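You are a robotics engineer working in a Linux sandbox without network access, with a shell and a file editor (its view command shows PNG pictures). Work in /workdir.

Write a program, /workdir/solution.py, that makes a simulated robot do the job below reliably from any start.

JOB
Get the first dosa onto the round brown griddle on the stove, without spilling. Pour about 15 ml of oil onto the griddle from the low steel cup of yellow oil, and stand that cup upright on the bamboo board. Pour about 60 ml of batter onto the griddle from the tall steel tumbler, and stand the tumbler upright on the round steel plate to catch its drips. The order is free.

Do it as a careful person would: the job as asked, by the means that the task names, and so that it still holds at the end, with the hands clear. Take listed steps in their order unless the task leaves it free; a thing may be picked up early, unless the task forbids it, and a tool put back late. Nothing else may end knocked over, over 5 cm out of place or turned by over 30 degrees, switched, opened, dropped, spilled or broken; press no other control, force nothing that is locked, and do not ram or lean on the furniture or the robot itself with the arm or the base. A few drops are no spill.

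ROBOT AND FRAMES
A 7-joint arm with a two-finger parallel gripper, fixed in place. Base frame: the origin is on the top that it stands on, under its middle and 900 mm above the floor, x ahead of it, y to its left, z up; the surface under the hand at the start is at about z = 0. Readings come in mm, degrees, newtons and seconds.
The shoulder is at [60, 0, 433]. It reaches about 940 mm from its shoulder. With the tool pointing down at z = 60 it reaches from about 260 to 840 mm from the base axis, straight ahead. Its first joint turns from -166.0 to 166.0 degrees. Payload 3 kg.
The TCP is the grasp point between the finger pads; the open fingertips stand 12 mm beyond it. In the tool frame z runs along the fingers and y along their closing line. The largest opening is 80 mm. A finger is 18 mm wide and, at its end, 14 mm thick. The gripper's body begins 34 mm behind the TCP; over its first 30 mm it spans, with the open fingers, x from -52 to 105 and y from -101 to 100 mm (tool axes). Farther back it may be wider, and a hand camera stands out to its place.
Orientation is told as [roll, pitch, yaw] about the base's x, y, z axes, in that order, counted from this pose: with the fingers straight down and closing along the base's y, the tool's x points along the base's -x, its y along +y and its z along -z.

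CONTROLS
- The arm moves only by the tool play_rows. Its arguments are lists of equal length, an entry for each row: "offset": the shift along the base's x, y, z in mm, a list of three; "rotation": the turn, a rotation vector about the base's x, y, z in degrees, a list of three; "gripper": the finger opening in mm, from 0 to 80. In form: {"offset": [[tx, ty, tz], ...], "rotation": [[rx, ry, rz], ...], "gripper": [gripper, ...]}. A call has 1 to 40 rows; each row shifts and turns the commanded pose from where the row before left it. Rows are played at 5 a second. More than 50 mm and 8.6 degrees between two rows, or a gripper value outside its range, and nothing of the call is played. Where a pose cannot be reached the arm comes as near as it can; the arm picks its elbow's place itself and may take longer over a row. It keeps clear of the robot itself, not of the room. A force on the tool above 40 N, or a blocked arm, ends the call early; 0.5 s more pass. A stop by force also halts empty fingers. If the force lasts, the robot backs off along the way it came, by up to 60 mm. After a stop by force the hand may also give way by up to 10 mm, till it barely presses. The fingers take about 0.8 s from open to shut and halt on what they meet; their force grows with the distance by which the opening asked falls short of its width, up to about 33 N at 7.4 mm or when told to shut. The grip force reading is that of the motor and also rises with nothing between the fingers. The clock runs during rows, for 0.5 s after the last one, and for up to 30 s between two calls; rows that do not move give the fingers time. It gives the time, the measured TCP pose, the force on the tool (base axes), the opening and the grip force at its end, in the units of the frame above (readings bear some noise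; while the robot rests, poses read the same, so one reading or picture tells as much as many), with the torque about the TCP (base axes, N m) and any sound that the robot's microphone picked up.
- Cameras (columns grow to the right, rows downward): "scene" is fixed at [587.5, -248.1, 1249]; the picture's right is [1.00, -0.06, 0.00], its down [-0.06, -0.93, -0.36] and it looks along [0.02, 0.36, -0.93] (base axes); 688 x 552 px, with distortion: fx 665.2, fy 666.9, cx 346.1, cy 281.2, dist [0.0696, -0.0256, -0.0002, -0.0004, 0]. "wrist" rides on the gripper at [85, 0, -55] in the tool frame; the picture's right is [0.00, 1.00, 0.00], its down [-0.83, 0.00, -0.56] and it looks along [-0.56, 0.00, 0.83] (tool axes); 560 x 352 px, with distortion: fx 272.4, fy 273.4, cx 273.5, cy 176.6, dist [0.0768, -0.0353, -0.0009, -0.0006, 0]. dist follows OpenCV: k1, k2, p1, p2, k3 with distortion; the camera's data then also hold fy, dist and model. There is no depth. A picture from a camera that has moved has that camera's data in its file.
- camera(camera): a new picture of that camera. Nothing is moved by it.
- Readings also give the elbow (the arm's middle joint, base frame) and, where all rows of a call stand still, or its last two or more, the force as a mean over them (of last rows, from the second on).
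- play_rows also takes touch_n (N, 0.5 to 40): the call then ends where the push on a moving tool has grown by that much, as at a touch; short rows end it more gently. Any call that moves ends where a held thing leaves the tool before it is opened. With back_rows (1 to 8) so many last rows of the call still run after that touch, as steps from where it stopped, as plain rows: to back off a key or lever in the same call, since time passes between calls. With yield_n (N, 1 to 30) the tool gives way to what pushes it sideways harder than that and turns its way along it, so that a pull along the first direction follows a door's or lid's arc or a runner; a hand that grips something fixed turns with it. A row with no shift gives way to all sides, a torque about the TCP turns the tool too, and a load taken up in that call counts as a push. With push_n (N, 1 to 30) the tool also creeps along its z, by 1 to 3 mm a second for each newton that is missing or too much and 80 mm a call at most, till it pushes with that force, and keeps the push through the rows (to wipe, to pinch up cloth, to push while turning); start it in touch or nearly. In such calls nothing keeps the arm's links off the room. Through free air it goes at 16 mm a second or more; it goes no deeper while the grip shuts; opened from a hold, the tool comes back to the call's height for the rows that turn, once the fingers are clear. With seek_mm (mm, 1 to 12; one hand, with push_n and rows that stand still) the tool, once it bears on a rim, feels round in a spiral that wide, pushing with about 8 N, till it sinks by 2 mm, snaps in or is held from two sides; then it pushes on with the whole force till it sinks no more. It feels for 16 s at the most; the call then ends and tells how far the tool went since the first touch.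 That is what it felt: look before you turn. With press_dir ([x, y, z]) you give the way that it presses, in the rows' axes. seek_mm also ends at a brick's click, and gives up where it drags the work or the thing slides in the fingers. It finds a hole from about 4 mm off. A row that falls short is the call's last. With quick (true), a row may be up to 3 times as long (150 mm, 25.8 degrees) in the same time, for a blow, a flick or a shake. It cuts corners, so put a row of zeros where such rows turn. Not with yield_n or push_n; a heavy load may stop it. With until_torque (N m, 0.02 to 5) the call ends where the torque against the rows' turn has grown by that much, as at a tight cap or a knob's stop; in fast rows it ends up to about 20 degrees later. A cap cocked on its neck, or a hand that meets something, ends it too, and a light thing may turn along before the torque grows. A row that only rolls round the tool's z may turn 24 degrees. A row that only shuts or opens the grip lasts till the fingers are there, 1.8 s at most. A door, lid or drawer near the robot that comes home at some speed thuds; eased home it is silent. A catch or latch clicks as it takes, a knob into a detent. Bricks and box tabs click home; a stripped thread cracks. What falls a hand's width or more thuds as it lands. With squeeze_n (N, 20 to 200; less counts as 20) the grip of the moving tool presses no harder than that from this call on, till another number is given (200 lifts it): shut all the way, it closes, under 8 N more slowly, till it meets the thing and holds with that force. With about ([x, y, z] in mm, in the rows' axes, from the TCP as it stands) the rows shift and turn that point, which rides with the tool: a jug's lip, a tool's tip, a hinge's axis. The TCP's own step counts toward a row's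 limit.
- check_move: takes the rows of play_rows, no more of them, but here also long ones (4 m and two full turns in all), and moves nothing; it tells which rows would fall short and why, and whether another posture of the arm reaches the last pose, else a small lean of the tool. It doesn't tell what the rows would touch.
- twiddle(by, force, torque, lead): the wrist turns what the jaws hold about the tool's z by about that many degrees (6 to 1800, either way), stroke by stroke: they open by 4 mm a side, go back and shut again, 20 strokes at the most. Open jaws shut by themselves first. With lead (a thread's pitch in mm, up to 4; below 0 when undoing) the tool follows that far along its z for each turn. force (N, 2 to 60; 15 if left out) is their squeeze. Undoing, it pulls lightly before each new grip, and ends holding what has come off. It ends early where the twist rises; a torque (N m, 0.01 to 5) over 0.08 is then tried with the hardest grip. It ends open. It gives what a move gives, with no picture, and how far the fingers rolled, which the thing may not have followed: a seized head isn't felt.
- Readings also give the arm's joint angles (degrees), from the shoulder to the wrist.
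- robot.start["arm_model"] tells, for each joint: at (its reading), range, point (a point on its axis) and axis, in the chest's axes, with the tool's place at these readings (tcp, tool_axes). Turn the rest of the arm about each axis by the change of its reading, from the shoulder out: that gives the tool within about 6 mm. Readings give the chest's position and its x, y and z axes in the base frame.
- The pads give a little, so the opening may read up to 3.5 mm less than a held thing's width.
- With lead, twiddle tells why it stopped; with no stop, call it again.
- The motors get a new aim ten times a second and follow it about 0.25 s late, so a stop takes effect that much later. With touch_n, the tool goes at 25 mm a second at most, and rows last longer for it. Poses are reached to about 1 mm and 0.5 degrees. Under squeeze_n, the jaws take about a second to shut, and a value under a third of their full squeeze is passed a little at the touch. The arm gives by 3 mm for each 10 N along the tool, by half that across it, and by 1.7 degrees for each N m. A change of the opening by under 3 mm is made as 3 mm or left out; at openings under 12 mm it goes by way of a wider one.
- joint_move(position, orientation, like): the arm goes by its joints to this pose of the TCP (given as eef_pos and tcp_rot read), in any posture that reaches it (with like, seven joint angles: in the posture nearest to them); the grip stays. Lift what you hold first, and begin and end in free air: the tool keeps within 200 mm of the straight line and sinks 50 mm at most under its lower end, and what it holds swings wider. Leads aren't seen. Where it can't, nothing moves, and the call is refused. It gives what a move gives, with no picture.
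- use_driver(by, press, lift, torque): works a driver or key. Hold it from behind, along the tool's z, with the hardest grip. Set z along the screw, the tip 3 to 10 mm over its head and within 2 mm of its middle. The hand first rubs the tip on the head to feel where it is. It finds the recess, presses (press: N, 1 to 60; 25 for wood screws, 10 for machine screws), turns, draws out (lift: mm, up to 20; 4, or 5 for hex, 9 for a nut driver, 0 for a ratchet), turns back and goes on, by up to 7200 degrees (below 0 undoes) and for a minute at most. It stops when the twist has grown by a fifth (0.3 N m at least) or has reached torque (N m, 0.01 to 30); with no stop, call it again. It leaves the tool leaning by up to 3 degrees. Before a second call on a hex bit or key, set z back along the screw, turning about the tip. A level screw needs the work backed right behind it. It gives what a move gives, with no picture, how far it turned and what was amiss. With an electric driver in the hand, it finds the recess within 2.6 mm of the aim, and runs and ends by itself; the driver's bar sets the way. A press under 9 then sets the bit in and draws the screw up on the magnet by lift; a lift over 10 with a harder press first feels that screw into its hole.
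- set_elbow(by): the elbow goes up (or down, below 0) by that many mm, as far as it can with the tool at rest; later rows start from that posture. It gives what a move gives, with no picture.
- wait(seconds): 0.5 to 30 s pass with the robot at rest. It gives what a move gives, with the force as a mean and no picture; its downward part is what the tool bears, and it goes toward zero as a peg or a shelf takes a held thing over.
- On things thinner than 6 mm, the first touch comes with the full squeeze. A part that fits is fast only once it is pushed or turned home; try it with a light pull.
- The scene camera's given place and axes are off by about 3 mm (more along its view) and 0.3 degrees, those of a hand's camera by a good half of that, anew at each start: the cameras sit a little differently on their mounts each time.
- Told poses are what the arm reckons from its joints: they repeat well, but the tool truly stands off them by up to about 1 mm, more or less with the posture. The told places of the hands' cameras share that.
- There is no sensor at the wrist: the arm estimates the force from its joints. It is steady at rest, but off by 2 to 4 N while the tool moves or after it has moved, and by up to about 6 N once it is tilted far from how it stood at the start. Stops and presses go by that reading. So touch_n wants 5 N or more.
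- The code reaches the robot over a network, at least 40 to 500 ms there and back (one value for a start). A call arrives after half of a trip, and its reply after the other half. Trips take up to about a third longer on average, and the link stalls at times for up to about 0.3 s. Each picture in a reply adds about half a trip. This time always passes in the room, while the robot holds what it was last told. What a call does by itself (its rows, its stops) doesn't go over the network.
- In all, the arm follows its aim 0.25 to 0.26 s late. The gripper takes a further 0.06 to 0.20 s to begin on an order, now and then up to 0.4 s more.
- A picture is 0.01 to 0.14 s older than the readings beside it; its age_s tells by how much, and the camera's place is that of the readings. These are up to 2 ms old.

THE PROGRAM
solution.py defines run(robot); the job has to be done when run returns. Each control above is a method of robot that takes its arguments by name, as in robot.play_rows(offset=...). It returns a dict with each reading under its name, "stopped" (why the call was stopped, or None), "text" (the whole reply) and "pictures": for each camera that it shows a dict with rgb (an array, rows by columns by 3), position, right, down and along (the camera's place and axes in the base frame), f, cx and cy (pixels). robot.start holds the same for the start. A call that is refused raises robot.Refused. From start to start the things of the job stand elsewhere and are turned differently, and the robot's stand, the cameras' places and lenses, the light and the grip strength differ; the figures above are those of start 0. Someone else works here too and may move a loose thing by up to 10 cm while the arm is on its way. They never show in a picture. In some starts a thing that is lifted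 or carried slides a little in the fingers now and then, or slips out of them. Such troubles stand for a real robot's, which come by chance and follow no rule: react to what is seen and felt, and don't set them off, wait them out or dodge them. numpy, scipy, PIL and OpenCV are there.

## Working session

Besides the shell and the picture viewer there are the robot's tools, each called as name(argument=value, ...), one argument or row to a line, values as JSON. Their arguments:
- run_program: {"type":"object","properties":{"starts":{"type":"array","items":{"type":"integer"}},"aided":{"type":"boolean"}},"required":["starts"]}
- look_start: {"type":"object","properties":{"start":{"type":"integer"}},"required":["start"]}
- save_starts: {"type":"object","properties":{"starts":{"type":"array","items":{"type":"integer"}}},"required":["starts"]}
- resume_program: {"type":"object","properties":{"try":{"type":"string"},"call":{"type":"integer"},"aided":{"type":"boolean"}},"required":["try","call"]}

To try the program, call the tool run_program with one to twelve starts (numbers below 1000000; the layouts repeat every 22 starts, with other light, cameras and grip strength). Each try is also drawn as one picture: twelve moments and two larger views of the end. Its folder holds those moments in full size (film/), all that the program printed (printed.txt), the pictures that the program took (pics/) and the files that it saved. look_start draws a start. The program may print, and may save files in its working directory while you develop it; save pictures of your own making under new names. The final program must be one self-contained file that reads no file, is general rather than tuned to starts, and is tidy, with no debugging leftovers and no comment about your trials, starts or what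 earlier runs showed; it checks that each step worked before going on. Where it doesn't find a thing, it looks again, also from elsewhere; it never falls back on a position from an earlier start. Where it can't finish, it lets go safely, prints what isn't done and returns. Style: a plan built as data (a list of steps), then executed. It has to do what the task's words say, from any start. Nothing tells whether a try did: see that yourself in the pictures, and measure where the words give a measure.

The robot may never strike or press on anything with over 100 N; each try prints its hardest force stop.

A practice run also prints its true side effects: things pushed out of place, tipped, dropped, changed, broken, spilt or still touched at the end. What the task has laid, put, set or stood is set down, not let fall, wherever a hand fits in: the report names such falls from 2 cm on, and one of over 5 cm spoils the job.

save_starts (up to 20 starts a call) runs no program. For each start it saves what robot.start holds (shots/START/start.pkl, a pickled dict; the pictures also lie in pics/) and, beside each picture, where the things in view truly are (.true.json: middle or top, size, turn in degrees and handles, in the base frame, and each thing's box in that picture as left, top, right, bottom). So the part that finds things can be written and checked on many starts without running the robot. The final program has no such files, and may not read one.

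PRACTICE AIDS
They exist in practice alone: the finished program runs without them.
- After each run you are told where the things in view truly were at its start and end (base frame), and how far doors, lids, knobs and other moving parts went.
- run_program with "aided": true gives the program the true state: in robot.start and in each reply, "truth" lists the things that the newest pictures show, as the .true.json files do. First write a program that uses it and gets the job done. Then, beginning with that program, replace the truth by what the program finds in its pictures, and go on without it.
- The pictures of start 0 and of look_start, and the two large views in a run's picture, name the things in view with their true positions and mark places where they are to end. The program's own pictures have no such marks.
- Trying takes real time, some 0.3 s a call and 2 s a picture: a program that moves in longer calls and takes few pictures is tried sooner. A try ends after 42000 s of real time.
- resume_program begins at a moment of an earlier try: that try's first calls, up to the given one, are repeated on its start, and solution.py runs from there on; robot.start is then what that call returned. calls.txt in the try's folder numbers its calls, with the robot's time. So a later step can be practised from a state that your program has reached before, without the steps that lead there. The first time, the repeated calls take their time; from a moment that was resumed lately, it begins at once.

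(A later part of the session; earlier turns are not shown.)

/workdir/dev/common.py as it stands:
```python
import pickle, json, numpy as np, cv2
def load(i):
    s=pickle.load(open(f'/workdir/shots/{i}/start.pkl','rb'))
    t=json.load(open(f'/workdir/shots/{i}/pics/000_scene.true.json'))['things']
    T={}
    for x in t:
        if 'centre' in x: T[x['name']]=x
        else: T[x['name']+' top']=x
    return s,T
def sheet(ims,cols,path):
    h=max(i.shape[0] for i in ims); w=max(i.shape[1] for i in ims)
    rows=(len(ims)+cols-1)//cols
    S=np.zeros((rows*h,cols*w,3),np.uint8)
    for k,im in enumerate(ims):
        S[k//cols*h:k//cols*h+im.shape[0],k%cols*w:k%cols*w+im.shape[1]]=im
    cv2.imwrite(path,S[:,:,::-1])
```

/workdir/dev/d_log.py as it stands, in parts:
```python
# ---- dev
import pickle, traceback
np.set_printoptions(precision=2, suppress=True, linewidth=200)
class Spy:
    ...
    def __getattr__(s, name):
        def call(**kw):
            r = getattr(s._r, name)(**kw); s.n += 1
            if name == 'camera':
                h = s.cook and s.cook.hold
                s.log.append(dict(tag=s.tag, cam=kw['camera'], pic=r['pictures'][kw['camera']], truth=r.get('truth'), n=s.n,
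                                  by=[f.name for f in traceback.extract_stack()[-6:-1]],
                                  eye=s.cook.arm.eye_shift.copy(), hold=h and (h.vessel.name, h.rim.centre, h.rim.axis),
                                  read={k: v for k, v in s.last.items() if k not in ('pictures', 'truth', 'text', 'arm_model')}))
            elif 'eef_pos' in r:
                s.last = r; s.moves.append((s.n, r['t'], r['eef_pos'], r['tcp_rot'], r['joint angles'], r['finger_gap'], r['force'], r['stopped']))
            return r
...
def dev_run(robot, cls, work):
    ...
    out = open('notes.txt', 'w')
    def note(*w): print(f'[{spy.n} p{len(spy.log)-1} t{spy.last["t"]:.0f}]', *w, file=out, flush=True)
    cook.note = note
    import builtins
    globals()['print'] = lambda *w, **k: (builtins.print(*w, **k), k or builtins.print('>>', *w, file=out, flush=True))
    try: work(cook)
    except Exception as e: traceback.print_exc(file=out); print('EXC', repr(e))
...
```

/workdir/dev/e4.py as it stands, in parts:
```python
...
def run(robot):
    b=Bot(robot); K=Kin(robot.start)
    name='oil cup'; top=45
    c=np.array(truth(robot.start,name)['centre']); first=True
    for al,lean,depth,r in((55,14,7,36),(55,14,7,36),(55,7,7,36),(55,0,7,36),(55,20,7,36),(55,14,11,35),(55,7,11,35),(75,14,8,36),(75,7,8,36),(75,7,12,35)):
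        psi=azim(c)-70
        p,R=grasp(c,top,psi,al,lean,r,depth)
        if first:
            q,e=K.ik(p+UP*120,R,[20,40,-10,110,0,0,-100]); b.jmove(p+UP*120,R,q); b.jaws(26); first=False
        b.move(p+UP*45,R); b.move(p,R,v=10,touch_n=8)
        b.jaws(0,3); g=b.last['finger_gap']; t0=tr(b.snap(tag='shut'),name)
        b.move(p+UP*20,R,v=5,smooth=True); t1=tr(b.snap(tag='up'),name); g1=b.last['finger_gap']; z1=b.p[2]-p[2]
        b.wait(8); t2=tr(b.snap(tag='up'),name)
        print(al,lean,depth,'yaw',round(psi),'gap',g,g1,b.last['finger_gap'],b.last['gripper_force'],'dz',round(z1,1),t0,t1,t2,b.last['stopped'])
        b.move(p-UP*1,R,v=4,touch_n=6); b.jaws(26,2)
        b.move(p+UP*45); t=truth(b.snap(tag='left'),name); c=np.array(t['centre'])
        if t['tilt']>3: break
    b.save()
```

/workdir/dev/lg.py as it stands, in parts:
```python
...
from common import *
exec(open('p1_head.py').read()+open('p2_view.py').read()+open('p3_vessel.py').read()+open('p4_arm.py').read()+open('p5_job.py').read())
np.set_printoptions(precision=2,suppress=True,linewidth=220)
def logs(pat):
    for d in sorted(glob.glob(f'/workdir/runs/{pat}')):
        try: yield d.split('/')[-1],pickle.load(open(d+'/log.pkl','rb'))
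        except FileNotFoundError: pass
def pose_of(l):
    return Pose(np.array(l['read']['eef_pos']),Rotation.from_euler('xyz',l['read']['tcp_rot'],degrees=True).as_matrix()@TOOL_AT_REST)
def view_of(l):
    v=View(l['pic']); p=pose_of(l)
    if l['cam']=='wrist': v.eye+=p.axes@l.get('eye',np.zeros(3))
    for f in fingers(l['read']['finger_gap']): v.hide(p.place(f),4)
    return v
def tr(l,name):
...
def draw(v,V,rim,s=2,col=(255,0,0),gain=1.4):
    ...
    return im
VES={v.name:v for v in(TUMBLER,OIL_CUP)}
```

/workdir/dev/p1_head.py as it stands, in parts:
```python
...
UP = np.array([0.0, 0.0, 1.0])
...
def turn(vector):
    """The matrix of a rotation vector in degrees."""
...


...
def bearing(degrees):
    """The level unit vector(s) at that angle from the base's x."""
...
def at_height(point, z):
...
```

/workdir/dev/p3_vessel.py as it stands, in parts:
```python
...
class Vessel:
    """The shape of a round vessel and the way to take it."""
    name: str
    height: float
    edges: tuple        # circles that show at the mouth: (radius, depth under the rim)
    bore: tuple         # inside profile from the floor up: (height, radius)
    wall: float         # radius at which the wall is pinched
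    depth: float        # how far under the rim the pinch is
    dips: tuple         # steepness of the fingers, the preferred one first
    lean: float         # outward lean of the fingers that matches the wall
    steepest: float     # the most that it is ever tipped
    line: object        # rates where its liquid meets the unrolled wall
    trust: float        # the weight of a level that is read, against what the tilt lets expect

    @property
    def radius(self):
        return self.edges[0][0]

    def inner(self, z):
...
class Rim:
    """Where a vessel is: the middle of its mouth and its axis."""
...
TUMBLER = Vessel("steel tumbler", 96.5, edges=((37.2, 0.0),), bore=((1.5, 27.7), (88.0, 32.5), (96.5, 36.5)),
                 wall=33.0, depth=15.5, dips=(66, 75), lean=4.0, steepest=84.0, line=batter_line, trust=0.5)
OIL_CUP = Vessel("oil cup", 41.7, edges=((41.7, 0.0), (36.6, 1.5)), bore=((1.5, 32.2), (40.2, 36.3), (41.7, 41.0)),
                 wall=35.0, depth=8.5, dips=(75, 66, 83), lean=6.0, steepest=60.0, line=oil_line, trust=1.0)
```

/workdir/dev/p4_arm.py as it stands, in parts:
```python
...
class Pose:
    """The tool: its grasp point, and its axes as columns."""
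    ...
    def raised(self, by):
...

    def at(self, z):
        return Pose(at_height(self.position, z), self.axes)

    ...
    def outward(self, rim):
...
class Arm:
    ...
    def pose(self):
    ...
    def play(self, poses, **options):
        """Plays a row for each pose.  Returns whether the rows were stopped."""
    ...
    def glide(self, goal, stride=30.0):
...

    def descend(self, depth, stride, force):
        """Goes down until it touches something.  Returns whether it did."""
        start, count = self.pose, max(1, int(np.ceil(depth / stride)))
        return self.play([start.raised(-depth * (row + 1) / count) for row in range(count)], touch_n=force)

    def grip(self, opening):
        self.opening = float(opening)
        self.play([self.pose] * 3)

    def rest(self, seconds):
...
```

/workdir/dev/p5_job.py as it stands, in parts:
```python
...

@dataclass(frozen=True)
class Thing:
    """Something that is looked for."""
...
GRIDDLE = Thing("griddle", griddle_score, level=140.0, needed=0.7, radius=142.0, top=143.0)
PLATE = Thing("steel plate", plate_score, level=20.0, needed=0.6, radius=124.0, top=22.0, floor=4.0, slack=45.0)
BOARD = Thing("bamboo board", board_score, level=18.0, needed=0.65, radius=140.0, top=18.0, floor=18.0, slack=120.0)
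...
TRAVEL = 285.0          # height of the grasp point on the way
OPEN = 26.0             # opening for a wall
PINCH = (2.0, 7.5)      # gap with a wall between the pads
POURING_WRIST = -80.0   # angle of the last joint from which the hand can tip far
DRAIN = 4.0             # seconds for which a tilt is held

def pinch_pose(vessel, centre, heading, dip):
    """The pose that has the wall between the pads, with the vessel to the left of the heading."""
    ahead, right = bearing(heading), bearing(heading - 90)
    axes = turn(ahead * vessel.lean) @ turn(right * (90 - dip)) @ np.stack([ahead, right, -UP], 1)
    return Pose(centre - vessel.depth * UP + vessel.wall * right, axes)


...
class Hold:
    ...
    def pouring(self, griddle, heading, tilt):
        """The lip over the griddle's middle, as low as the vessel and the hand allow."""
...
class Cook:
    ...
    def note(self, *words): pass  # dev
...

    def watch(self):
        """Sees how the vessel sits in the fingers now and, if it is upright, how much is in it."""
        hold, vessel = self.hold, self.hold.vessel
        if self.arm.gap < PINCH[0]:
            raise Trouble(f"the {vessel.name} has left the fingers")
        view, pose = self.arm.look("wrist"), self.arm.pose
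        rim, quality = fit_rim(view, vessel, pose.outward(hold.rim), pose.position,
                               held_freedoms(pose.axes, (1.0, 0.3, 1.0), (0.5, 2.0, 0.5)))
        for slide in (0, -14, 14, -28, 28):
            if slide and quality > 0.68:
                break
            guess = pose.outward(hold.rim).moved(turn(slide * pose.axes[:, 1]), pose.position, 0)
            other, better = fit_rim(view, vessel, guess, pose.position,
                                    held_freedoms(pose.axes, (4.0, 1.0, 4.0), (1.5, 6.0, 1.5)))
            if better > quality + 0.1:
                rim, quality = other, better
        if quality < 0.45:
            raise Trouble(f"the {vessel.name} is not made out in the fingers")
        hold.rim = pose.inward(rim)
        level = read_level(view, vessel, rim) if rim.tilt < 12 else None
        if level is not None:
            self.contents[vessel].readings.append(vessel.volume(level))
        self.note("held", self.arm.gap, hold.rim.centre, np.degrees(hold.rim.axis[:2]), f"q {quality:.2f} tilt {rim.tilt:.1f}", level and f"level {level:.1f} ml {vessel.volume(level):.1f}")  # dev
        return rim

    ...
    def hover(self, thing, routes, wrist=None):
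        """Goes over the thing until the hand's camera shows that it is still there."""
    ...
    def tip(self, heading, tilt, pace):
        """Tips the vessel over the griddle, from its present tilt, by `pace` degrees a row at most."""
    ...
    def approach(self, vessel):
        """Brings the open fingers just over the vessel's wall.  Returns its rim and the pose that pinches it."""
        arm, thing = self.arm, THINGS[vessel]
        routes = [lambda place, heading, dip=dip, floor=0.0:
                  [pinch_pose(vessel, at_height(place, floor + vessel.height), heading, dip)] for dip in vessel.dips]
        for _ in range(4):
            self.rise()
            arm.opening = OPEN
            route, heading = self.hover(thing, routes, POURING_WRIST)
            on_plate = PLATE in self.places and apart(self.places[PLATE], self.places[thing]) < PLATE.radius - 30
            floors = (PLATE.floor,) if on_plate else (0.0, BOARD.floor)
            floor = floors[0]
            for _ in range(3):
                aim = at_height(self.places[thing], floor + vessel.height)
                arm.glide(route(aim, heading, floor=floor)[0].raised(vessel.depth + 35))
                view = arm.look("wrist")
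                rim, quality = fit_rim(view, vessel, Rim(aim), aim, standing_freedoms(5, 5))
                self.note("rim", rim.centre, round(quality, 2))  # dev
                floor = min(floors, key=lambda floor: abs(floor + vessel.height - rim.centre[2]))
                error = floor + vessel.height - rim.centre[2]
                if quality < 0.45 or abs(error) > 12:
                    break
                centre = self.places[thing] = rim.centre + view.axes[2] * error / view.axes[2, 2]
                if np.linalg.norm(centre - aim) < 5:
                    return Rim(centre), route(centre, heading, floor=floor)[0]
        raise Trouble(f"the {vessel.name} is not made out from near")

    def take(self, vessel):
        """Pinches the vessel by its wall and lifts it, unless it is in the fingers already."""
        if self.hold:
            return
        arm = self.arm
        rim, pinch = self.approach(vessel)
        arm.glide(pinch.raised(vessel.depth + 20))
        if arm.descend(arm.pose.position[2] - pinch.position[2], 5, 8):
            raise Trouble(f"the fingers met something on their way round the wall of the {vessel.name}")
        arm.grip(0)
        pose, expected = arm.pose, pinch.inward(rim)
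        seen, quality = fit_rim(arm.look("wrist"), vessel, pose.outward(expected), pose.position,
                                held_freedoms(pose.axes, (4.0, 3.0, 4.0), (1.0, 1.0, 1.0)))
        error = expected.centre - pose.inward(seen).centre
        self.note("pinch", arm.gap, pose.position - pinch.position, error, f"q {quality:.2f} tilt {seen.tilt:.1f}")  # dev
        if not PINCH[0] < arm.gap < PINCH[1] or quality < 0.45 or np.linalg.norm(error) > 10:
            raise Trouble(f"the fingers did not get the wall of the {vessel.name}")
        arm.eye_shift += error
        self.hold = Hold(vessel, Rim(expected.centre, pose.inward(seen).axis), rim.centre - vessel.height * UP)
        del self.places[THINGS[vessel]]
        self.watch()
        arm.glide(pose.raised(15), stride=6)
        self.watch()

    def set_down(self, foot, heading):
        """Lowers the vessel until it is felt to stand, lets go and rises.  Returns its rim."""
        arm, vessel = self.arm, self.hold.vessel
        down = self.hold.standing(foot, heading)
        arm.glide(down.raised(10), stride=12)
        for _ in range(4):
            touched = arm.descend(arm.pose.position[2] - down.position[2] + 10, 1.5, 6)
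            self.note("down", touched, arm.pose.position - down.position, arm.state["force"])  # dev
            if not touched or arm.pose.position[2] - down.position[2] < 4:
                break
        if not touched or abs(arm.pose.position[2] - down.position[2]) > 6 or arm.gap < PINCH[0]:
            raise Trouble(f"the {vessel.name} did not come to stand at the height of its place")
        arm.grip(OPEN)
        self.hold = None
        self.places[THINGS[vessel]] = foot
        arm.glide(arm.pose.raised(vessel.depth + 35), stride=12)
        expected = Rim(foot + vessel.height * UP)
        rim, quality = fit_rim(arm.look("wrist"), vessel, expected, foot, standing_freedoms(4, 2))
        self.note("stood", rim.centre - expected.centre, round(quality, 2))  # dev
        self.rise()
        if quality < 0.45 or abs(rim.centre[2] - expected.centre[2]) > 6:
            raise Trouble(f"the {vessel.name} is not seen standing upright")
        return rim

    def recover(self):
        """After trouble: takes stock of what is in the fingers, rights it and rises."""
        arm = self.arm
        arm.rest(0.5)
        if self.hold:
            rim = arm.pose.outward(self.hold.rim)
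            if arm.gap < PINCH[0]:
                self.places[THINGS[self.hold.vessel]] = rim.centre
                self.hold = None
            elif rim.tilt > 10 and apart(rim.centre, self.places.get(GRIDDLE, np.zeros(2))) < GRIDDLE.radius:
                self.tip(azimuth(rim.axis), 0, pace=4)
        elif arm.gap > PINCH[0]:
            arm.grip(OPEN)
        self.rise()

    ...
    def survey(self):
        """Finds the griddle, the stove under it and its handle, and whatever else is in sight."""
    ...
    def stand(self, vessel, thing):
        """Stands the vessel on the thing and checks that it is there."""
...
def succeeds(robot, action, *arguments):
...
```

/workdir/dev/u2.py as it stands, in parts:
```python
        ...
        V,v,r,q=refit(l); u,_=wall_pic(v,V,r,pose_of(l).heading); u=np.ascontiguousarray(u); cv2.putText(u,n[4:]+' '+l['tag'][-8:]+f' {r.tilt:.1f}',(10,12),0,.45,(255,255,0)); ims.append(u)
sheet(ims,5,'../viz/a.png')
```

```bash
cd /workdir/runs; cat 015_start2/notes.txt | cut -c1-200; echo; grep -v "spot\|  go" 015_start13/notes.txt | cut -c1-170
```

```text
[1 p0 t0] spot griddle 1.17 [795. 333. 140.]
[1 p0 t0] stove 359.0 320.0
[1 p0 t0] spot steel plate 1.22 [333. -36.  20.]
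[1 p0 t0] spot bamboo board 1.0 [369. 288.  18.]
[1 p0 t0] spot steel tumbler 1.14 [738. -93.  96.]
[1 p0 t0] spot oil cup 0.98 [810.  27.  25.]
[1 p0 t0] go 0 255 75 [72.33 25.  ]
[3 p1 t6] spot steel tumbler 0.96 [742. -93.  96.]
[5 p2 t10] rim [741.93 -94.53  97.54] 0.85
[9 p3 t15] pinch 5.4 [0.22 0.13 0.8 ] [-1.84 -3.05 -0.05] q 0.96 tilt 0.3
[10 p4 t15] held 5.4 [  5.46 -33.92 -12.15] [23.25 -4.33] q 0.95 tilt 0.4 level 37.6 ml 93.5
[12 p5 t17] held 5.4 [  5.19 -33.73 -11.87] [23.35 -4.36] q 0.96 tilt 0.7 level 36.7 ml 91.0
[14 p6 t22] held 4.6 [ 14.12 -37.6   -8.69] [43.84 -6.28] q 0.48 tilt 26.5 None
[14 p6 t22] go 0 295 40 [60. 25.]
[16 p7 t29] spot griddle 1.25 [801. 339. 140.]
>> Trouble: the arm fell short of its aim
>> Trouble: the arm fell short of its aim
>> Trouble: the steel tumbler is not made out in the fingers
>> Trouble: the steel tumbler is not made out in the fingers
>> Trouble: the steel tumbler is not made out in the fingers
>> Trouble: the steel tumbler is not made out in the fingers
[28 p11 t43] go 0 -93 -35 [54.87 25.  ]
>> Trouble: the arm was stopped: stopped in row 27: the force on the tool passed its limit at 46 N (the readings are from after the stop); the commanded pose is now the measured one
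>> Not done: pour 60 ml of batter onto the griddle; stand the tumbler on the steel plate; pour 15 ml of oil onto the griddle; stand the oil cup on the bamboo board
>> 0.0/0 0.0/0
[30 p11 t55] q min [  9.2  29.3 -24.4  58.6 -53.5  37.4 -63. ] max [ 43.6  61.3  -8.9 107.6 -20.9  72.  -39.5]

[1 p0 t0] stove 358.0 320.0
[1 p0 t0] go 0 250 70 [96.39 25.  ]
[5 p2 t10] rim [ 674.19 -115.25  100.77] 0.89
[9 p3 t16] pinch 5.2 [-0.53 -0.12  0.5 ] [-2.13 -1.63  2.81] q 0.93 tilt 0.2
[10 p4 t16] held 5.2 [  5.39 -33.93 -12.02] [22.62 -3.73] q 0.93 tilt 0.4 level 41.3 ml 103.9
[12 p5 t19] held 5.2 [  5.04 -33.84 -11.63] [22.63 -3.77] q 0.95 tilt 0.4 level 41.3 ml 103.9
[14 p6 t24] held 5.2 [  5.41 -33.91 -11.65] [22.44 -3.86] q 0.91 tilt 0.5 level 41.3 ml 103.8
[14 p6 t24] go 0 290 40 [60.   14.55]
[19 p8 t37] held 5.2 [  5.65 -33.66 -11.81] [22.84 -3.4 ] q 0.95 tilt 0.6 level 39.9 ml 99.9
[19 p8 t37] POURED steel tumbler 0.0 full 0.0 tilt 0.0 kept 278.9 [103.89 103.88 103.8   99.9 ]
[22 p9 t44] held 5.2 [  5.57 -33.64 -11.29] [22.5  -3.49] q 0.93 tilt 52.1 None
[25 p10 t54] held 5.2 [  5.45 -33.79 -11.57] [22.09 -3.68] q 0.82 tilt 67.0 None
[28 p11 t64] held 5.2 [  5.32 -33.78 -12.08] [22.32 -3.66] q 0.79 tilt 0.6 level 26.5 ml 63.6
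[31 p12 t69] held 5.2 [  5.53 -33.79 -12.24] [22.27 -3.65] q 0.79 tilt 5.7 level 26.4 ml 63.2
[31 p12 t69] POURED steel tumbler 41.2 full 103.8 tilt 67.7 kept 61.8 [63.6  63.18]
[34 p13 t77] held 5.2 [  5.31 -34.22 -11.09] [22.36 -4.29] q 0.83 tilt 57.2 None
[38 p14 t88] held 5.2 [  5.49 -34.28 -11.38] [22.7  -4.14] q 0.89 tilt 72.8 None
[41 p15 t98] held 5.2 [  5.48 -34.19 -11.84] [22.62 -4.09] q 0.80 tilt 0.3 level 17.9 ml 41.0
[44 p16 t103] held 5.2 [  5.18 -34.13 -11.87] [22.48 -4.17] q 0.80 tilt 5.4 level 18.0 ml 41.2
[44 p16 t103] POURED steel tumbler 61.8 full 103.8 tilt 72.4 kept 43.0 [40.97 41.21]
[46 p17 t105] held 5.2 [  5.17 -34.14 -11.83] [22.58 -4.19] q 0.79 tilt 5.5 level 17.8 ml 40.7
[46 p17 t105] go 0 -203 -135 [136.01  23.04]
[49 p19 t113] held 5.2 [  4.96 -33.88 -10.88] [22.9  -4.11] q 0.87 tilt 0.6 level 17.3 ml 39.4
[52 p21 t118] held 5.2 [  5.5  -33.89 -11.22] [22.16 -4.  ] q 0.91 tilt 0.6 level 17.4 ml 39.6
[54 p21 t124] down True [-0.27 -0.43  0.01] [0.7, 1.4, 0.8]
[57 p22 t129] stood [0.1  0.31 0.85] 0.87
[59 p23 t133] go 0 273 115 [34.78 25.  ]
[63 p25 t144] rim [844.43  50.78  42.16] 0.78
[67 p26 t150] pinch 4.2 [0.17 0.48 0.6 ] [-0.95  1.67 -0.25] q 0.87 tilt 0.7
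[68 p27 t150] held 4.2 [  1.13 -35.71  -4.69] [14.27 -6.8 ] q 0.87 tilt 0.7 level 18.0 ml 57.0
[70 p28 t153] held 4.2 [  0.7  -35.82  -4.8 ] [13.88 -7.41] q 0.87 tilt 1.5 level 18.3 ml 57.7
[72 p29 t158] held 4.2 [  0.38 -35.76  -3.94] [14.22 -7.85] q 0.86 tilt 1.8 level 18.2 ml 57.5
[72 p29 t158] go 0 -62 25 [60. 25.]
[77 p31 t170] held 4.2 [  0.63 -36.02  -4.27] [14.03 -8.14] q 0.89 tilt 0.4 level 18.0 ml 56.8
[77 p31 t170] POURED oil cup 0.0 full 0.0 tilt 0.0 kept 150.0 [56.96 57.69 57.48 56.76]
[79 p32 t174] held 4.0 [ -0.12 -36.18  -3.58] [11.9  -8.43] q 0.85 tilt 22.7 None
[82 p33 t184] held 3.4 [ -0.8  -36.05  -3.37] [ 7.63 -8.38] q 0.91 tilt 35.3 None
[85 p34 t191] held 3.4 [ -0.98 -36.35  -3.83] [ 7.24 -8.38] q 0.82 tilt 0.3 level 18.0 ml 56.8
[88 p35 t196] held 3.4 [ -1.05 -36.33  -3.94] [ 7.42 -8.42] q 0.83 tilt 5.8 level 16.2 ml 50.3
[88 p35 t196] POURED oil cup 4.5 full 57.2 tilt 39.7 kept 46.7 [56.78 50.28]
[91 p36 t202] held 3.4 [ -0.55 -36.36  -3.57] [ 7.58 -8.26] q 0.86 tilt 30.3 None
[94 p37 t212] held 3.4 [ -0.61 -36.22  -3.34] [ 7.15 -7.98] q 0.87 tilt 45.0 None
[98 p38 t221] held 3.4 [ -1.02 -36.37  -3.55] [ 7.2  -8.04] q 0.80 tilt 0.5 level 12.2 ml 36.2
[101 p39 t226] held 3.4 [ -1.08 -36.27  -3.48] [ 7.43 -8.13] q 0.79 tilt 6.0 level 12.2 ml 36.2
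[101 p39 t226] POURED oil cup 21.0 full 57.2 tilt 45.1 kept 36.2 [36.19 36.2 ]
[103 p40 t229] held 3.4 [ -0.83 -36.12  -3.7 ] [ 7.37 -8.04] q 0.83 tilt 6.0 level 12.2 ml 36.2
[103 p40 t229] go 0 -112 -50 [197.62  25.  ]
[106 p42 t236] held 3.4 [ -1.11 -35.98  -3.8 ] [ 7.64 -8.11] q 0.83 tilt 0.6 level 12.1 ml 35.8
[106 p42 t236] go 0 229 -20 [201.  25.]
[109 p44 t239] held 3.4 [ -1.27 -35.79  -3.39] [ 8.15 -8.22] q 0.82 tilt 0.5 level 11.8 ml 34.8
[109 p44 t239] go 0 216 -15 [202.51  24.92]
[112 p46 t242] held 3.4 [ -1.14 -35.84  -3.36] [ 7.61 -8.26] q 0.80 tilt 0.4 level 12.0 ml 35.5
[115 p48 t247] held 3.4 [ -0.87 -35.46  -3.89] [ 7.14 -7.95] q 0.91 tilt 1.0 level 11.9 ml 35.2
[117 p48 t254] down True [-0.07  0.24  0.54] [1.2, -0.3, 1.0]
[120 p49 t258] stood [-0.78 -0.51  0.63] 0.89
>> Done.
>> 62.0/104 21.4/57
[122 p50 t262] q min [  -6.   -11.   -15.8   48.1  -37.    15.8 -103.6] max [ 46.   71.3  42.6 152.1  15.9  75.7  52. ]
```

View /workdir/runs/015_start2/film.png

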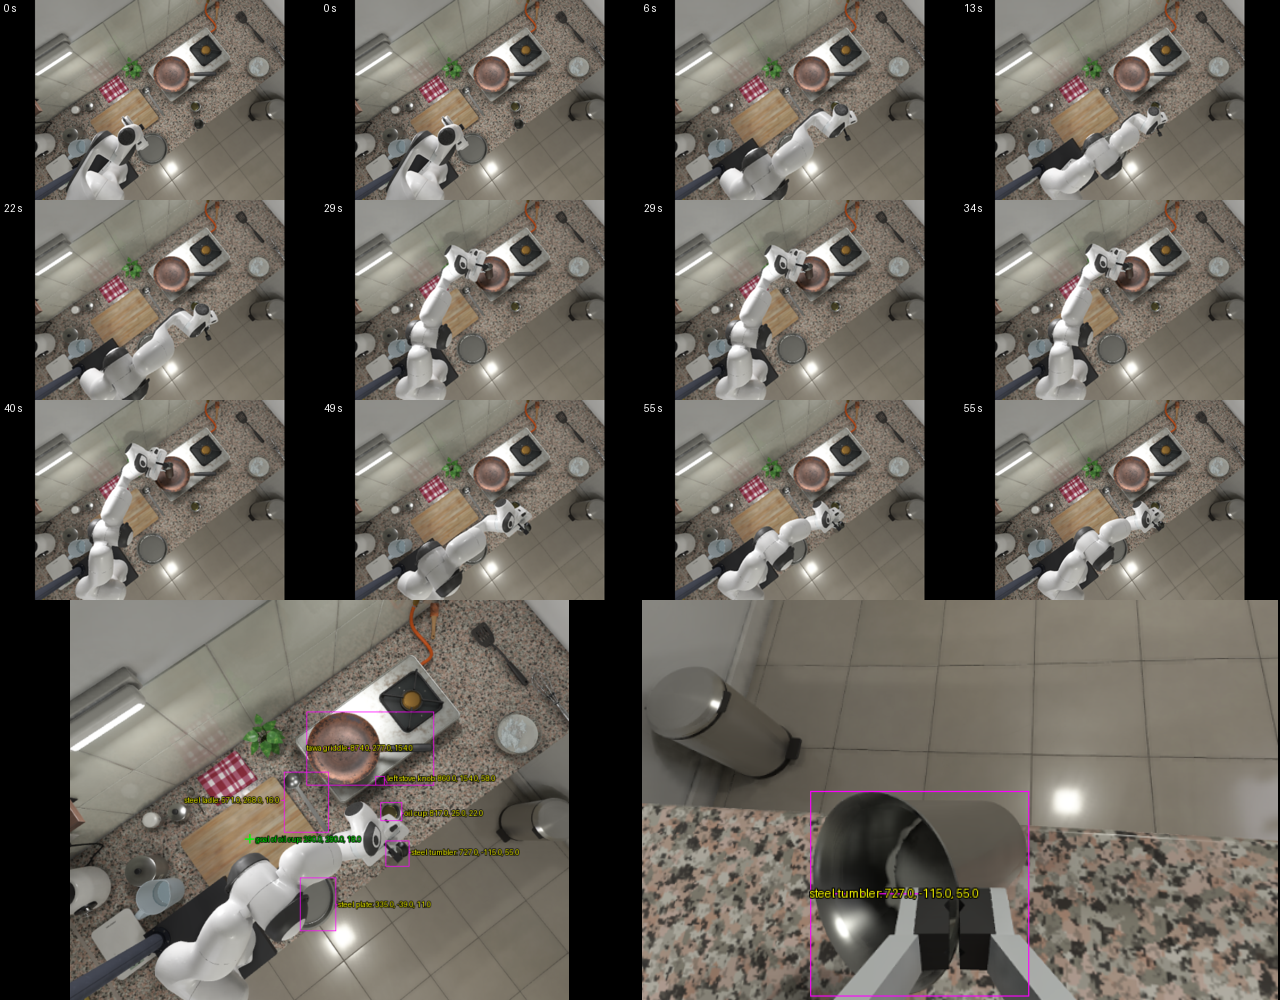

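```bash
cd /workdir/dev; cat > s1.py <<'EOF'
from lg import *
ims=[]
for n,L in logs(sys.argv[1]):
    for i in map(int,sys.argv[2].split(',')):
        l=L[i]; v=view_of(l); p=pose_of(l)
        nx=next((m for m in L[i+1:] if m['hold']),l); h=nx['hold'] or l['hold']
        V=VES[h[0]]; t=tr(l,V.name)
        im=draw(v,V,p.outward(Rim(*h[1:])),s=1); cv2.putText(im,f'{i}',(5,15),0,.5,(255,255,0)); ims.append(im)
        print(i,l['read']['t'],l['read']['finger_gap'],l['read']['gripper_force'],p.position,t and (t['centre'],t['tilt'],t['foot_top_z'],(np.array(t['centre'])-p.position)@p.axes))
sheet(ims,3,'../viz/a.png')
EOF
python s1.py 015_start2 4,5,6,7,8,11; python - <<'EOF'
import pickle
for m in pickle.load(open('/workdir/runs/015_start2/moves.pkl','rb'))[4:14]: print(m)
EOF
```

```text
4 14.8 5.4 31.6 [710.4 -85.7  81.8] ([740.0, -94.0, 49.0], 0, [0.0, 98.0], array([-13.99, -28.42,  31.9 ]))
5 17.4 5.4 31.2 [710.2 -85.3  96.2] ([739.0, -94.0, 63.0], 1, [14.0, 113.0], array([-13.49, -27.84,  32.41]))
6 22.0 4.6 30.8 [709.8 -85.5 285.3] ([724.0, -90.0, 223.0], 22, [160.0, 285.0], array([-25.  , -10.78,  57.98]))
7 28.7 4.3 31.6 [743.  360.8 285.1] ([772.0, 346.0, 228.0], 30, [159.0, 297.0], array([-27.26,  -9.98,  58.97]))
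8 35.5 4.3 31.6 [750.  367.  284.7] ([778.0, 350.0, 228.0], 32, [158.0, 297.0], array([-26.17,  -8.7 ,  59.39]))
11 41.0 4.3 31.1 [750.  367.  284.5] ([778.0, 350.0, 228.0], 32, [158.0, 297.0], array([-26.01,  -8.72,  59.27]))
(8, 14.8, [710.4, -85.7, 81.8], [-4.3, 23.9, 72.9], [9.3, 53.1, -14.4, 95.2, -21.1, 37.4, -56.2], 5.4, [1.4, -0.7, 0.7], None)
(11, 17.4, [710.2, -85.3, 96.2], [-4.1, 23.8, 73.0], [9.3, 51.1, -14.2, 96.3, -21.1, 38.5, -56.8], 5.4, [1.3, 1.1, -3.2], None)
(13, 22.0, [709.8, -85.5, 285.3], [-4.1, 23.8, 73.0], [10.0, 30.0, -14.0, 100.6, -21.3, 54.0, -63.0], 4.6, [0.0, 0.9, -3.2], None)
(15, 28.7, [743.0, 360.8, 285.1], [-10.0, 50.0, 114.9], [43.6, 53.7, -9.1, 65.6, -47.1, 69.6, -60.6], 4.3, [0.3, -1.0, -2.2], None)
(17, 31.3, [749.5, 369.3, 240.8], [-10.3, 50.3, 114.1], [43.4, 61.3, -9.1, 58.6, -46.6, 70.1, -59.5], 4.3, [-3.5, 0.0, 13.6], None)
(18, 32.4, [749.5, 369.3, 240.8], [-10.3, 50.3, 114.1], [43.4, 61.3, -9.1, 58.7, -46.6, 70.1, -59.5], 4.3, [-3.5, 0.0, 13.3], None)
(19, 34.3, [749.4, 366.4, 277.3], [-9.4, 50.2, 114.9], [43.4, 57.4, -8.9, 60.4, -46.3, 71.6, -61.8], 4.3, [-0.7, -0.5, -1.2], None)
(20, 35.5, [750.0, 367.0, 284.7], [-9.4, 50.2, 114.8], [43.4, 56.9, -8.9, 60.2, -46.2, 72.0, -62.3], 4.3, [0.2, -1.3, -2.4], None)
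(22, 37.3, [750.0, 367.0, 284.5], [-9.4, 50.2, 114.8], [43.4, 56.9, -8.9, 60.2, -46.2, 72.0, -62.3], 4.3, [0.2, -1.3, -2.3], None)
(24, 39.1, [750.0, 367.0, 284.5], [-9.4, 50.2, 114.8], [43.4, 56.9, -8.9, 60.2, -46.2, 72.0, -62.3], 4.3, [0.2, -1.3, -2.4], None)
```

View /workdir/viz/a.png

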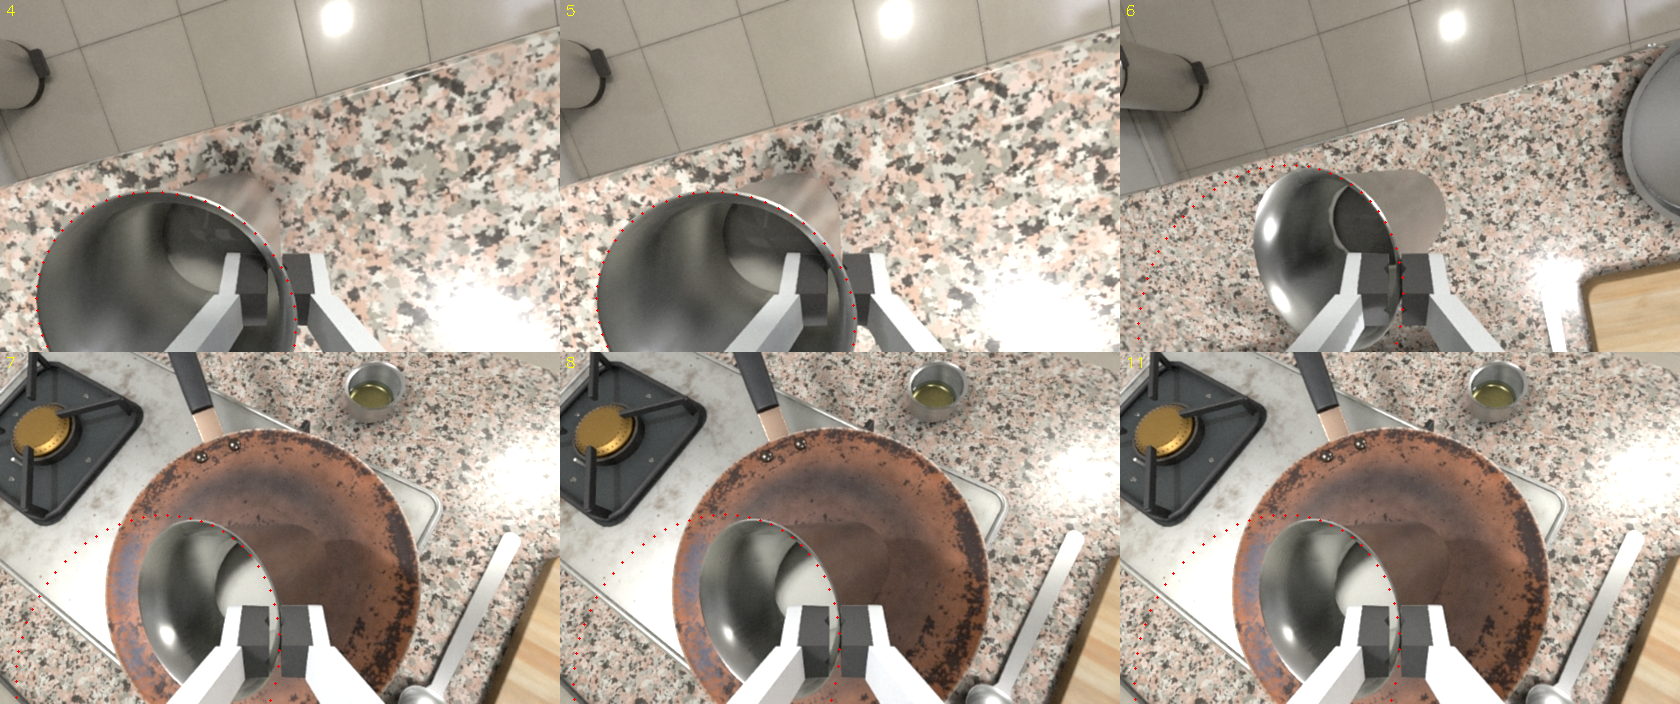

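```bash
cd /workdir/runs; ls -ld --time-style=full-iso 015_* 015_*/notes.txt 014_*/notes.txt | cut -c30-; grep -h "pinch\|POURED\|stood" 015_start3/notes.txt 015_start5/notes.txt | cut -c1-150;  grep -h "held" 015_start3/notes.txt 015_start5/notes.txt | awk '{printf "%s ", $5} END {print ""}'; cd ../dev; python - <<'EOF'
from lg import *
import re
for n in ('015_start3','015_start5'):
    print(n,[re.search(r'\] \[(.*?)\] q',l).group(1).split()[0][:4] for l in open(f'../runs/{n}/notes.txt') if 'held' in l])
EOF
```

```text
 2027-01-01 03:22:48.482098705 +0000 014_start1/notes.txt
 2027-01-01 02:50:21.321925649 +0000 014_start13/notes.txt
 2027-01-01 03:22:59.652550375 +0000 014_start21/notes.txt
 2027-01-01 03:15:27.202983598 +0000 014_start8/notes.txt
 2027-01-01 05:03:57.216450964 +0000 015_start13
 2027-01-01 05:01:53.282599145 +0000 015_start13/notes.txt
 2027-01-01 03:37:53.272233158 +0000 015_start2
 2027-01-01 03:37:26.642697834 +0000 015_start2/notes.txt
 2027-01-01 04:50:44.568417532 +0000 015_start3
 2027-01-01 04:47:20.384536350 +0000 015_start3/notes.txt
 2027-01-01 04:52:02.304420811 +0000 015_start5
 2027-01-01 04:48:38.083699805 +0000 015_start5/notes.txt
[9 p3 t15] pinch 5.3 [ 0.06 -0.2  -0.4 ] [-3.23 -3.51  2.23] q 0.94 tilt 0.5
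[19 p8 t32] POURED steel tumbler 0.0 full 0.0 tilt 0.0 kept 278.9 [136.59 120.2  118.58 119.28]
[30 p12 t60] POURED steel tumbler 41.5 full 119.7 tilt 64.2 kept 77.7 [79.03 78.57]
[42 p16 t90] POURED steel tumbler 58.7 full 119.7 tilt 68.3 kept 59.2 [63.35 62.56]
[55 p22 t113] stood [ 0.43 -0.47  0.34] 0.8
[65 p26 t131] pinch 5.1 [ 0.13 -0.8   1.4 ] [ 1.66  2.09 -0.64] q 0.85 tilt 0.9
[75 p31 t152] POURED oil cup 0.0 full 0.0 tilt 0.0 kept 150.0 [47.67 48.87 48.15 47.74]
[86 p35 t177] POURED oil cup 9.2 full 47.9 tilt 44.4 kept 37.4 [38.98 38.46]
[98 p39 t204] POURED oil cup 15.6 full 47.9 tilt 47.9 kept 31.7 [32.71 32.01]
[111 p45 t226] stood [-0.04  1.26  0.93] 0.8
[9 p3 t16] pinch 5.4 [ 0.48 -0.13 -0.2 ] [-2.17 -2.77 -3.93] q 0.98 tilt 0.5
[19 p8 t36] POURED steel tumbler 0.0 full 0.0 tilt 0.0 kept 278.9 [120.87 109.26 107.92 109.8 ]
[30 p12 t66] POURED steel tumbler 42.3 full 109.5 tilt 66.4 kept 67.5 [67.93 65.93]
[42 p16 t98] POURED steel tumbler 59.2 full 109.5 tilt 70.7 kept 49.8 [51.29 50.33]
[55 p22 t123] stood [-0.78  1.45 -0.08] 0.84
[65 p26 t143] pinch 5.0 [ 0.77 -0.48  0.8 ] [ 0.75  2.4  -1.03] q 0.88 tilt 0.9
[75 p31 t163] POURED oil cup 0.0 full 0.0 tilt 0.0 kept 150.0 [48.39 48.39 48.36 48.13]
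[86 p35 t190] POURED oil cup 10.5 full 48.4 tilt 44.2 kept 37.9 [37.56 38.27]
[98 p39 t218] POURED oil cup 15.0 full 48.4 tilt 46.8 kept 33.3 [33.39 33.39]
[111 p45 t243] stood [-0.19  0.43  0.76] 0.86
5.3 5.3 5.3 5.1 5.3 5.1 5.1 5.1 5.1 5.1 5.1 5.1 5.1 5.1 5.1 5.1 4.9 4.9 4.9 4.9 4.9 4.9 4.9 4.9 4.9 4.9 4.9 4.9 4.9 4.9 5.4 5.3 5.3 5.3 5.3 5.3 5.3 5.3 5.3 5.3 5.3 5.3 5.3 5.3 5.3 5.0 5.0 5.0 5.0 5.0 5.0 5.0 5.0 5.0 5.0 5.0 5.0 5.0 4.8 5.0 
015_start3 ['23.3', '22.9', '23.4', '22.8', '22.9', '23.8', '23.7', '23.5', '23.7', '23.3', '23.5', '23.4', '23.4', '23.1', '23.0', '14.3', '14.0', '14.0', '13.9', '14.3', '14.5', '13.8', '14.1', '14.2', '14.6', '14.0', '14.1', '13.9', '13.9', '13.7']
015_start5 ['22.6', '22.6', '22.6', '22.9', '22.6', '22.9', '23.2', '23.4', '23.1', '23.0', '23.3', '23.0', '23.0', '23.4', '23.1', '14.2', '14.1', '14.5', '14.1', '14.3', '14.3', '14.3', '14.3', '14.4', '14.2', '14.3', '14.2', '14.2', '14.3', '14.0']
```

```bash
cd /workdir/runs; ls 015_start3 015_start3/pics | head -20; ls -l --time-style=full-iso 015_start3/pics/*.png | awk '{print substr($7,1,8), substr($9,17)}' | tr '\n' ' '; echo; ls -ld --time-style=full-iso 0*/ | awk '{print $6, substr($7,1,8), $9}'; nproc; uptime
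```

```text
015_start3:
calls.txt
film
film.png
log.pkl
moves.pkl
notes.txt
pics
printed.txt
solution.py

015_start3/pics:
000_scene.json
000_scene.png
000_wrist.json
000_wrist.png
001_scene.json
001_scene.png
004_wrist.json
004_wrist.png
00:00:00 000_scene.png 00:00:00 000_wrist.png 00:00:00 001_scene.png 00:00:00 004_wrist.png 00:00:00 006_wrist.png 00:00:00 011_wrist.png 00:00:00 012_wrist.png 00:00:00 014_wrist.png 00:00:00 017_wrist.png 00:00:00 020_wrist.png 00:00:00 023_wrist.png 00:00:00 026_wrist.png 00:00:00 030_wrist.png 00:00:00 034_wrist.png 00:00:00 038_wrist.png 00:00:00 042_wrist.png 00:00:00 046_wrist.png 00:00:00 050_wrist.png 00:00:00 054_wrist.png 00:00:00 056_wrist.png 00:00:00 059_wrist.png 00:00:00 060_wrist.png 00:00:00 062_wrist.png 00:00:00 063_wrist.png 00:00:00 070_wrist.png 00:00:00 072_wrist.png 00:00:00 075_wrist.png 00:00:00 077_wrist.png 00:00:00 082_wrist.png 00:00:00 083_wrist.png 00:00:00 085_wrist.png 00:00:00 088_wrist.png 00:00:00 090_wrist.png 00:00:00 094_wrist.png 00:00:00 096_wrist.png 00:00:00 100_wrist.png 00:00:00 104_wrist.png 00:00:00 107_wrist.png 00:00:00 111_wrist.png 00:00:00 115_wrist.png 00:00:00 118_wrist.png 00:00:00 122_wrist.png 00:00:00 124_wrist.png 00:00:00 126_wrist.png 00:00:00 127_wrist.png 00:00:00 130_wrist.png 00:00:00 131_wrist.png 00:00:00 136_wrist.png 00:00:00 139_wrist.png 
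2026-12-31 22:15:09 003_start0/
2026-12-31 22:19:57 004_start0/
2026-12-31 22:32:25 005_start0/
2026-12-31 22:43:28 006_start0/
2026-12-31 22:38:50 006_start9/
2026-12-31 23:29:58 007_start0/
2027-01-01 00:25:07 008_start4/
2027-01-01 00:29:50 009_start0/
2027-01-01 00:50:53 011_start0/
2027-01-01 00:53:29 012_start11/
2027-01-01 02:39:37 013_start0/
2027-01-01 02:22:36 013_start17/
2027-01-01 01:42:12 013_start21/
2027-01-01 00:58:37 013_start8/
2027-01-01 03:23:03 014_start1/
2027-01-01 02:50:41 014_start13/
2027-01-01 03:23:20 014_start21/
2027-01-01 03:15:52 014_start8/
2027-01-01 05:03:57 015_start13/
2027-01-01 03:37:53 015_start2/
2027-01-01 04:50:44 015_start3/
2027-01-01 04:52:02 015_start5/
2
 07:08:33 up  9:44,  0 users,  load average: 0.02, 0.01, 0.00
```

```bash
cd /workdir/dev; mkdir -p pinch; cp p?_*.py pinch/; python - <<'EOF'
s=open('p3_vessel.py').read()
s=s.replace('''    wall: float         # radius at which the wall is pinched
    depth: float        # how far under the rim the pinch is
''','''    width: float        # the fingers' gap when they hold it
    depth: float        # how far under the rim they hold it
''').replace('''    lean: float         # outward lean of the fingers that matches the wall
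''','').replace('wall=33.0, depth=15.5, dips=(66, 75), lean=4.0,','width=66.0, depth=16.0, dips=(66, 75),').replace('wall=35.0, depth=8.5, dips=(75, 66, 83), lean=6.0,','width=72.0, depth=14.0, dips=(75, 66, 83),')
open('p3_vessel.py','w').write(s)
s=open('p5_job.py').read()
a=s.index('OPEN = 26.0'); b=s.index('POURING_WRIST =')
s=s[:a]+'''OPEN = 80.0             # the widest opening
BACK = 33.0             # how far behind a vessel's middle the fingers pass its rim
'''+s[b:]
a=s.index('def pinch_pose'); b=s.index('@dataclass\nclass Hold')
s=s[:a]+'''def grip_pose(vessel, centre, heading, dip):
    """The pose that has the pads on both sides of the vessel, just under its flared rim."""
    ahead, right = bearing(heading), bearing(heading - 90)
    axes = turn(right * (90 - dip)) @ np.stack([ahead, right, -UP], 1)
    return Pose(centre - vessel.depth * UP - 4 * np.cos(np.radians(dip)) * ahead, axes)


'''+s[b:]
s=s.replace("if self.arm.gap < PINCH[0]:","if not self.gripping(vessel):")
s=s.replace('''    def watch(self):''','''    def gripping(self, vessel):
        return abs(self.arm.gap - vessel.width) < 9

    def watch(self):''')
s=s.replace('''                  [pinch_pose(vessel, at_height(place, floor + vessel.height), heading, dip)] for dip in vessel.dips]''',
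'''                  [(grip := grip_pose(vessel, at_height(place, floor + vessel.height), heading, dip)).back(BACK), grip]
                  for dip in vessel.dips]''')
s=s.replace("arm.glide(route(aim, heading, floor=floor)[0].raised(vessel.depth + 35))","arm.glide(route(aim, heading, floor=floor)[1].back(10).raised(vessel.depth + 35))")
s=s.replace("return Rim(centre), route(centre, heading, floor=floor)[0]","return Rim(centre), route(centre, heading, floor=floor)[1]")
s=s.replace('''        arm.glide(pinch.raised(vessel.depth + 20))
        if arm.descend(arm.pose.position[2] - pinch.position[2], 5, 8):''','''        arm.glide(pinch.back(BACK).raised(vessel.depth + 20))
        if arm.feel([pinch.back(BACK), pinch], 5, 8):''')
s=s.replace("if not PINCH[0] < arm.gap < PINCH[1] or","if not self.gripping(vessel) or")
s=s.replace("touched = arm.descend(arm.pose.position[2] - down.position[2] + 10, 1.5, 6)","touched = arm.feel([down.raised(-10)], 1.5, 6)")
s=s.replace("or arm.gap < PINCH[0]:","or not self.gripping(vessel):")
s=s.replace("        arm.glide(arm.pose.raised(vessel.depth + 35), stride=12)\n","        arm.glide(arm.pose.back(BACK), stride=8)\n        arm.glide(arm.pose.raised(vessel.depth + 35), stride=12)\n")
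s=s.replace("            if arm.gap < PINCH[0]:","            if not self.gripping(self.hold.vessel):").replace("elif arm.gap > PINCH[0]:","elif arm.gap > 40:")
open('p5_job.py','w').write(s)
s=open('p4_arm.py').read()
s=s.replace('''    def at(self, z):''','''    def back(self, by):
        return Pose(self.position - by * bearing(self.heading), self.axes)

    def at(self, z):''')
a=s.index('    def descend'); b=s.index('    def grip')
s=s[:a]+'''    def feel(self, goals, stride, force):
        """Goes through the goals in short rows until it touches something.  Returns whether it did."""
        poses = [self.pose]
        for goal in goals:
            count = int(np.linalg.norm(goal.position - poses[-1].position) // stride) + 1
            poses += [Pose(point, goal.axes) for point in np.linspace(poses[-1].position, goal.position, count + 1)[1:]]
            poses.append(goal)
        return self.play(poses[1:], touch_n=force)

'''+s[b:]
open('p4_arm.py','w').write(s)
s=open('d_log.py').read()
s=s.replace("import pickle, traceback","import pickle, traceback, time").replace("r['force'], r['stopped']))","r['force'], r['stopped'], time.time()))")
s=s.replace("    def note(*w): print(","""    def note(*w):
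        if w[0] in ('held', 'pinch') and spy.log[-1]['truth']:
            p = cook.arm.pose; t = [x for x in spy.log[-1]['truth'] if 'centre' in x and x['name'] in ('oil cup', 'steel tumbler') and np.linalg.norm(x['centre'] - p.position) < 110]
            if t: w += ('TRUE', t[0]['tilt'], np.round((t[0]['centre'] - p.position) @ p.axes))
        print(""")
open('d_log.py','w').write(s)
EOF
cat > d4.py <<'EOF'
def work(c):
    c.survey(); arm = c.arm
    for v, tilt in ((TUMBLER, 50), (OIL_CUP, 25)):
        for n in range(4):
            try:
                c.take(v)
                def route(place, heading): return [c.hold.pouring(place, heading, t) for t in (0, 15, 45, v.steepest)]
                _, h = c.hover(GRIDDLE, [route]); c.watch()
                c.tip(h, tilt, 4); c.watch(); arm.rest(4); c.watch(); c.tip(h, 0, 4); c.watch()
                c.stand(v, PLATE if v is TUMBLER else BOARD); break
            except Trouble as e: print(e); succeeds(c.spy, c.recover)
        else: return
def run(robot): dev_run(robot, Cook, work)
EOF
./mk.sh p1_head.py p2_view.py p3_vessel.py p4_arm.py p5_job.py d_log.py d4.py; python -c "import ast;ast.parse(open('../solution.py').read())"; grep -n "PINCH\|descend" ../solution.py
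```

```text
(no output)
```

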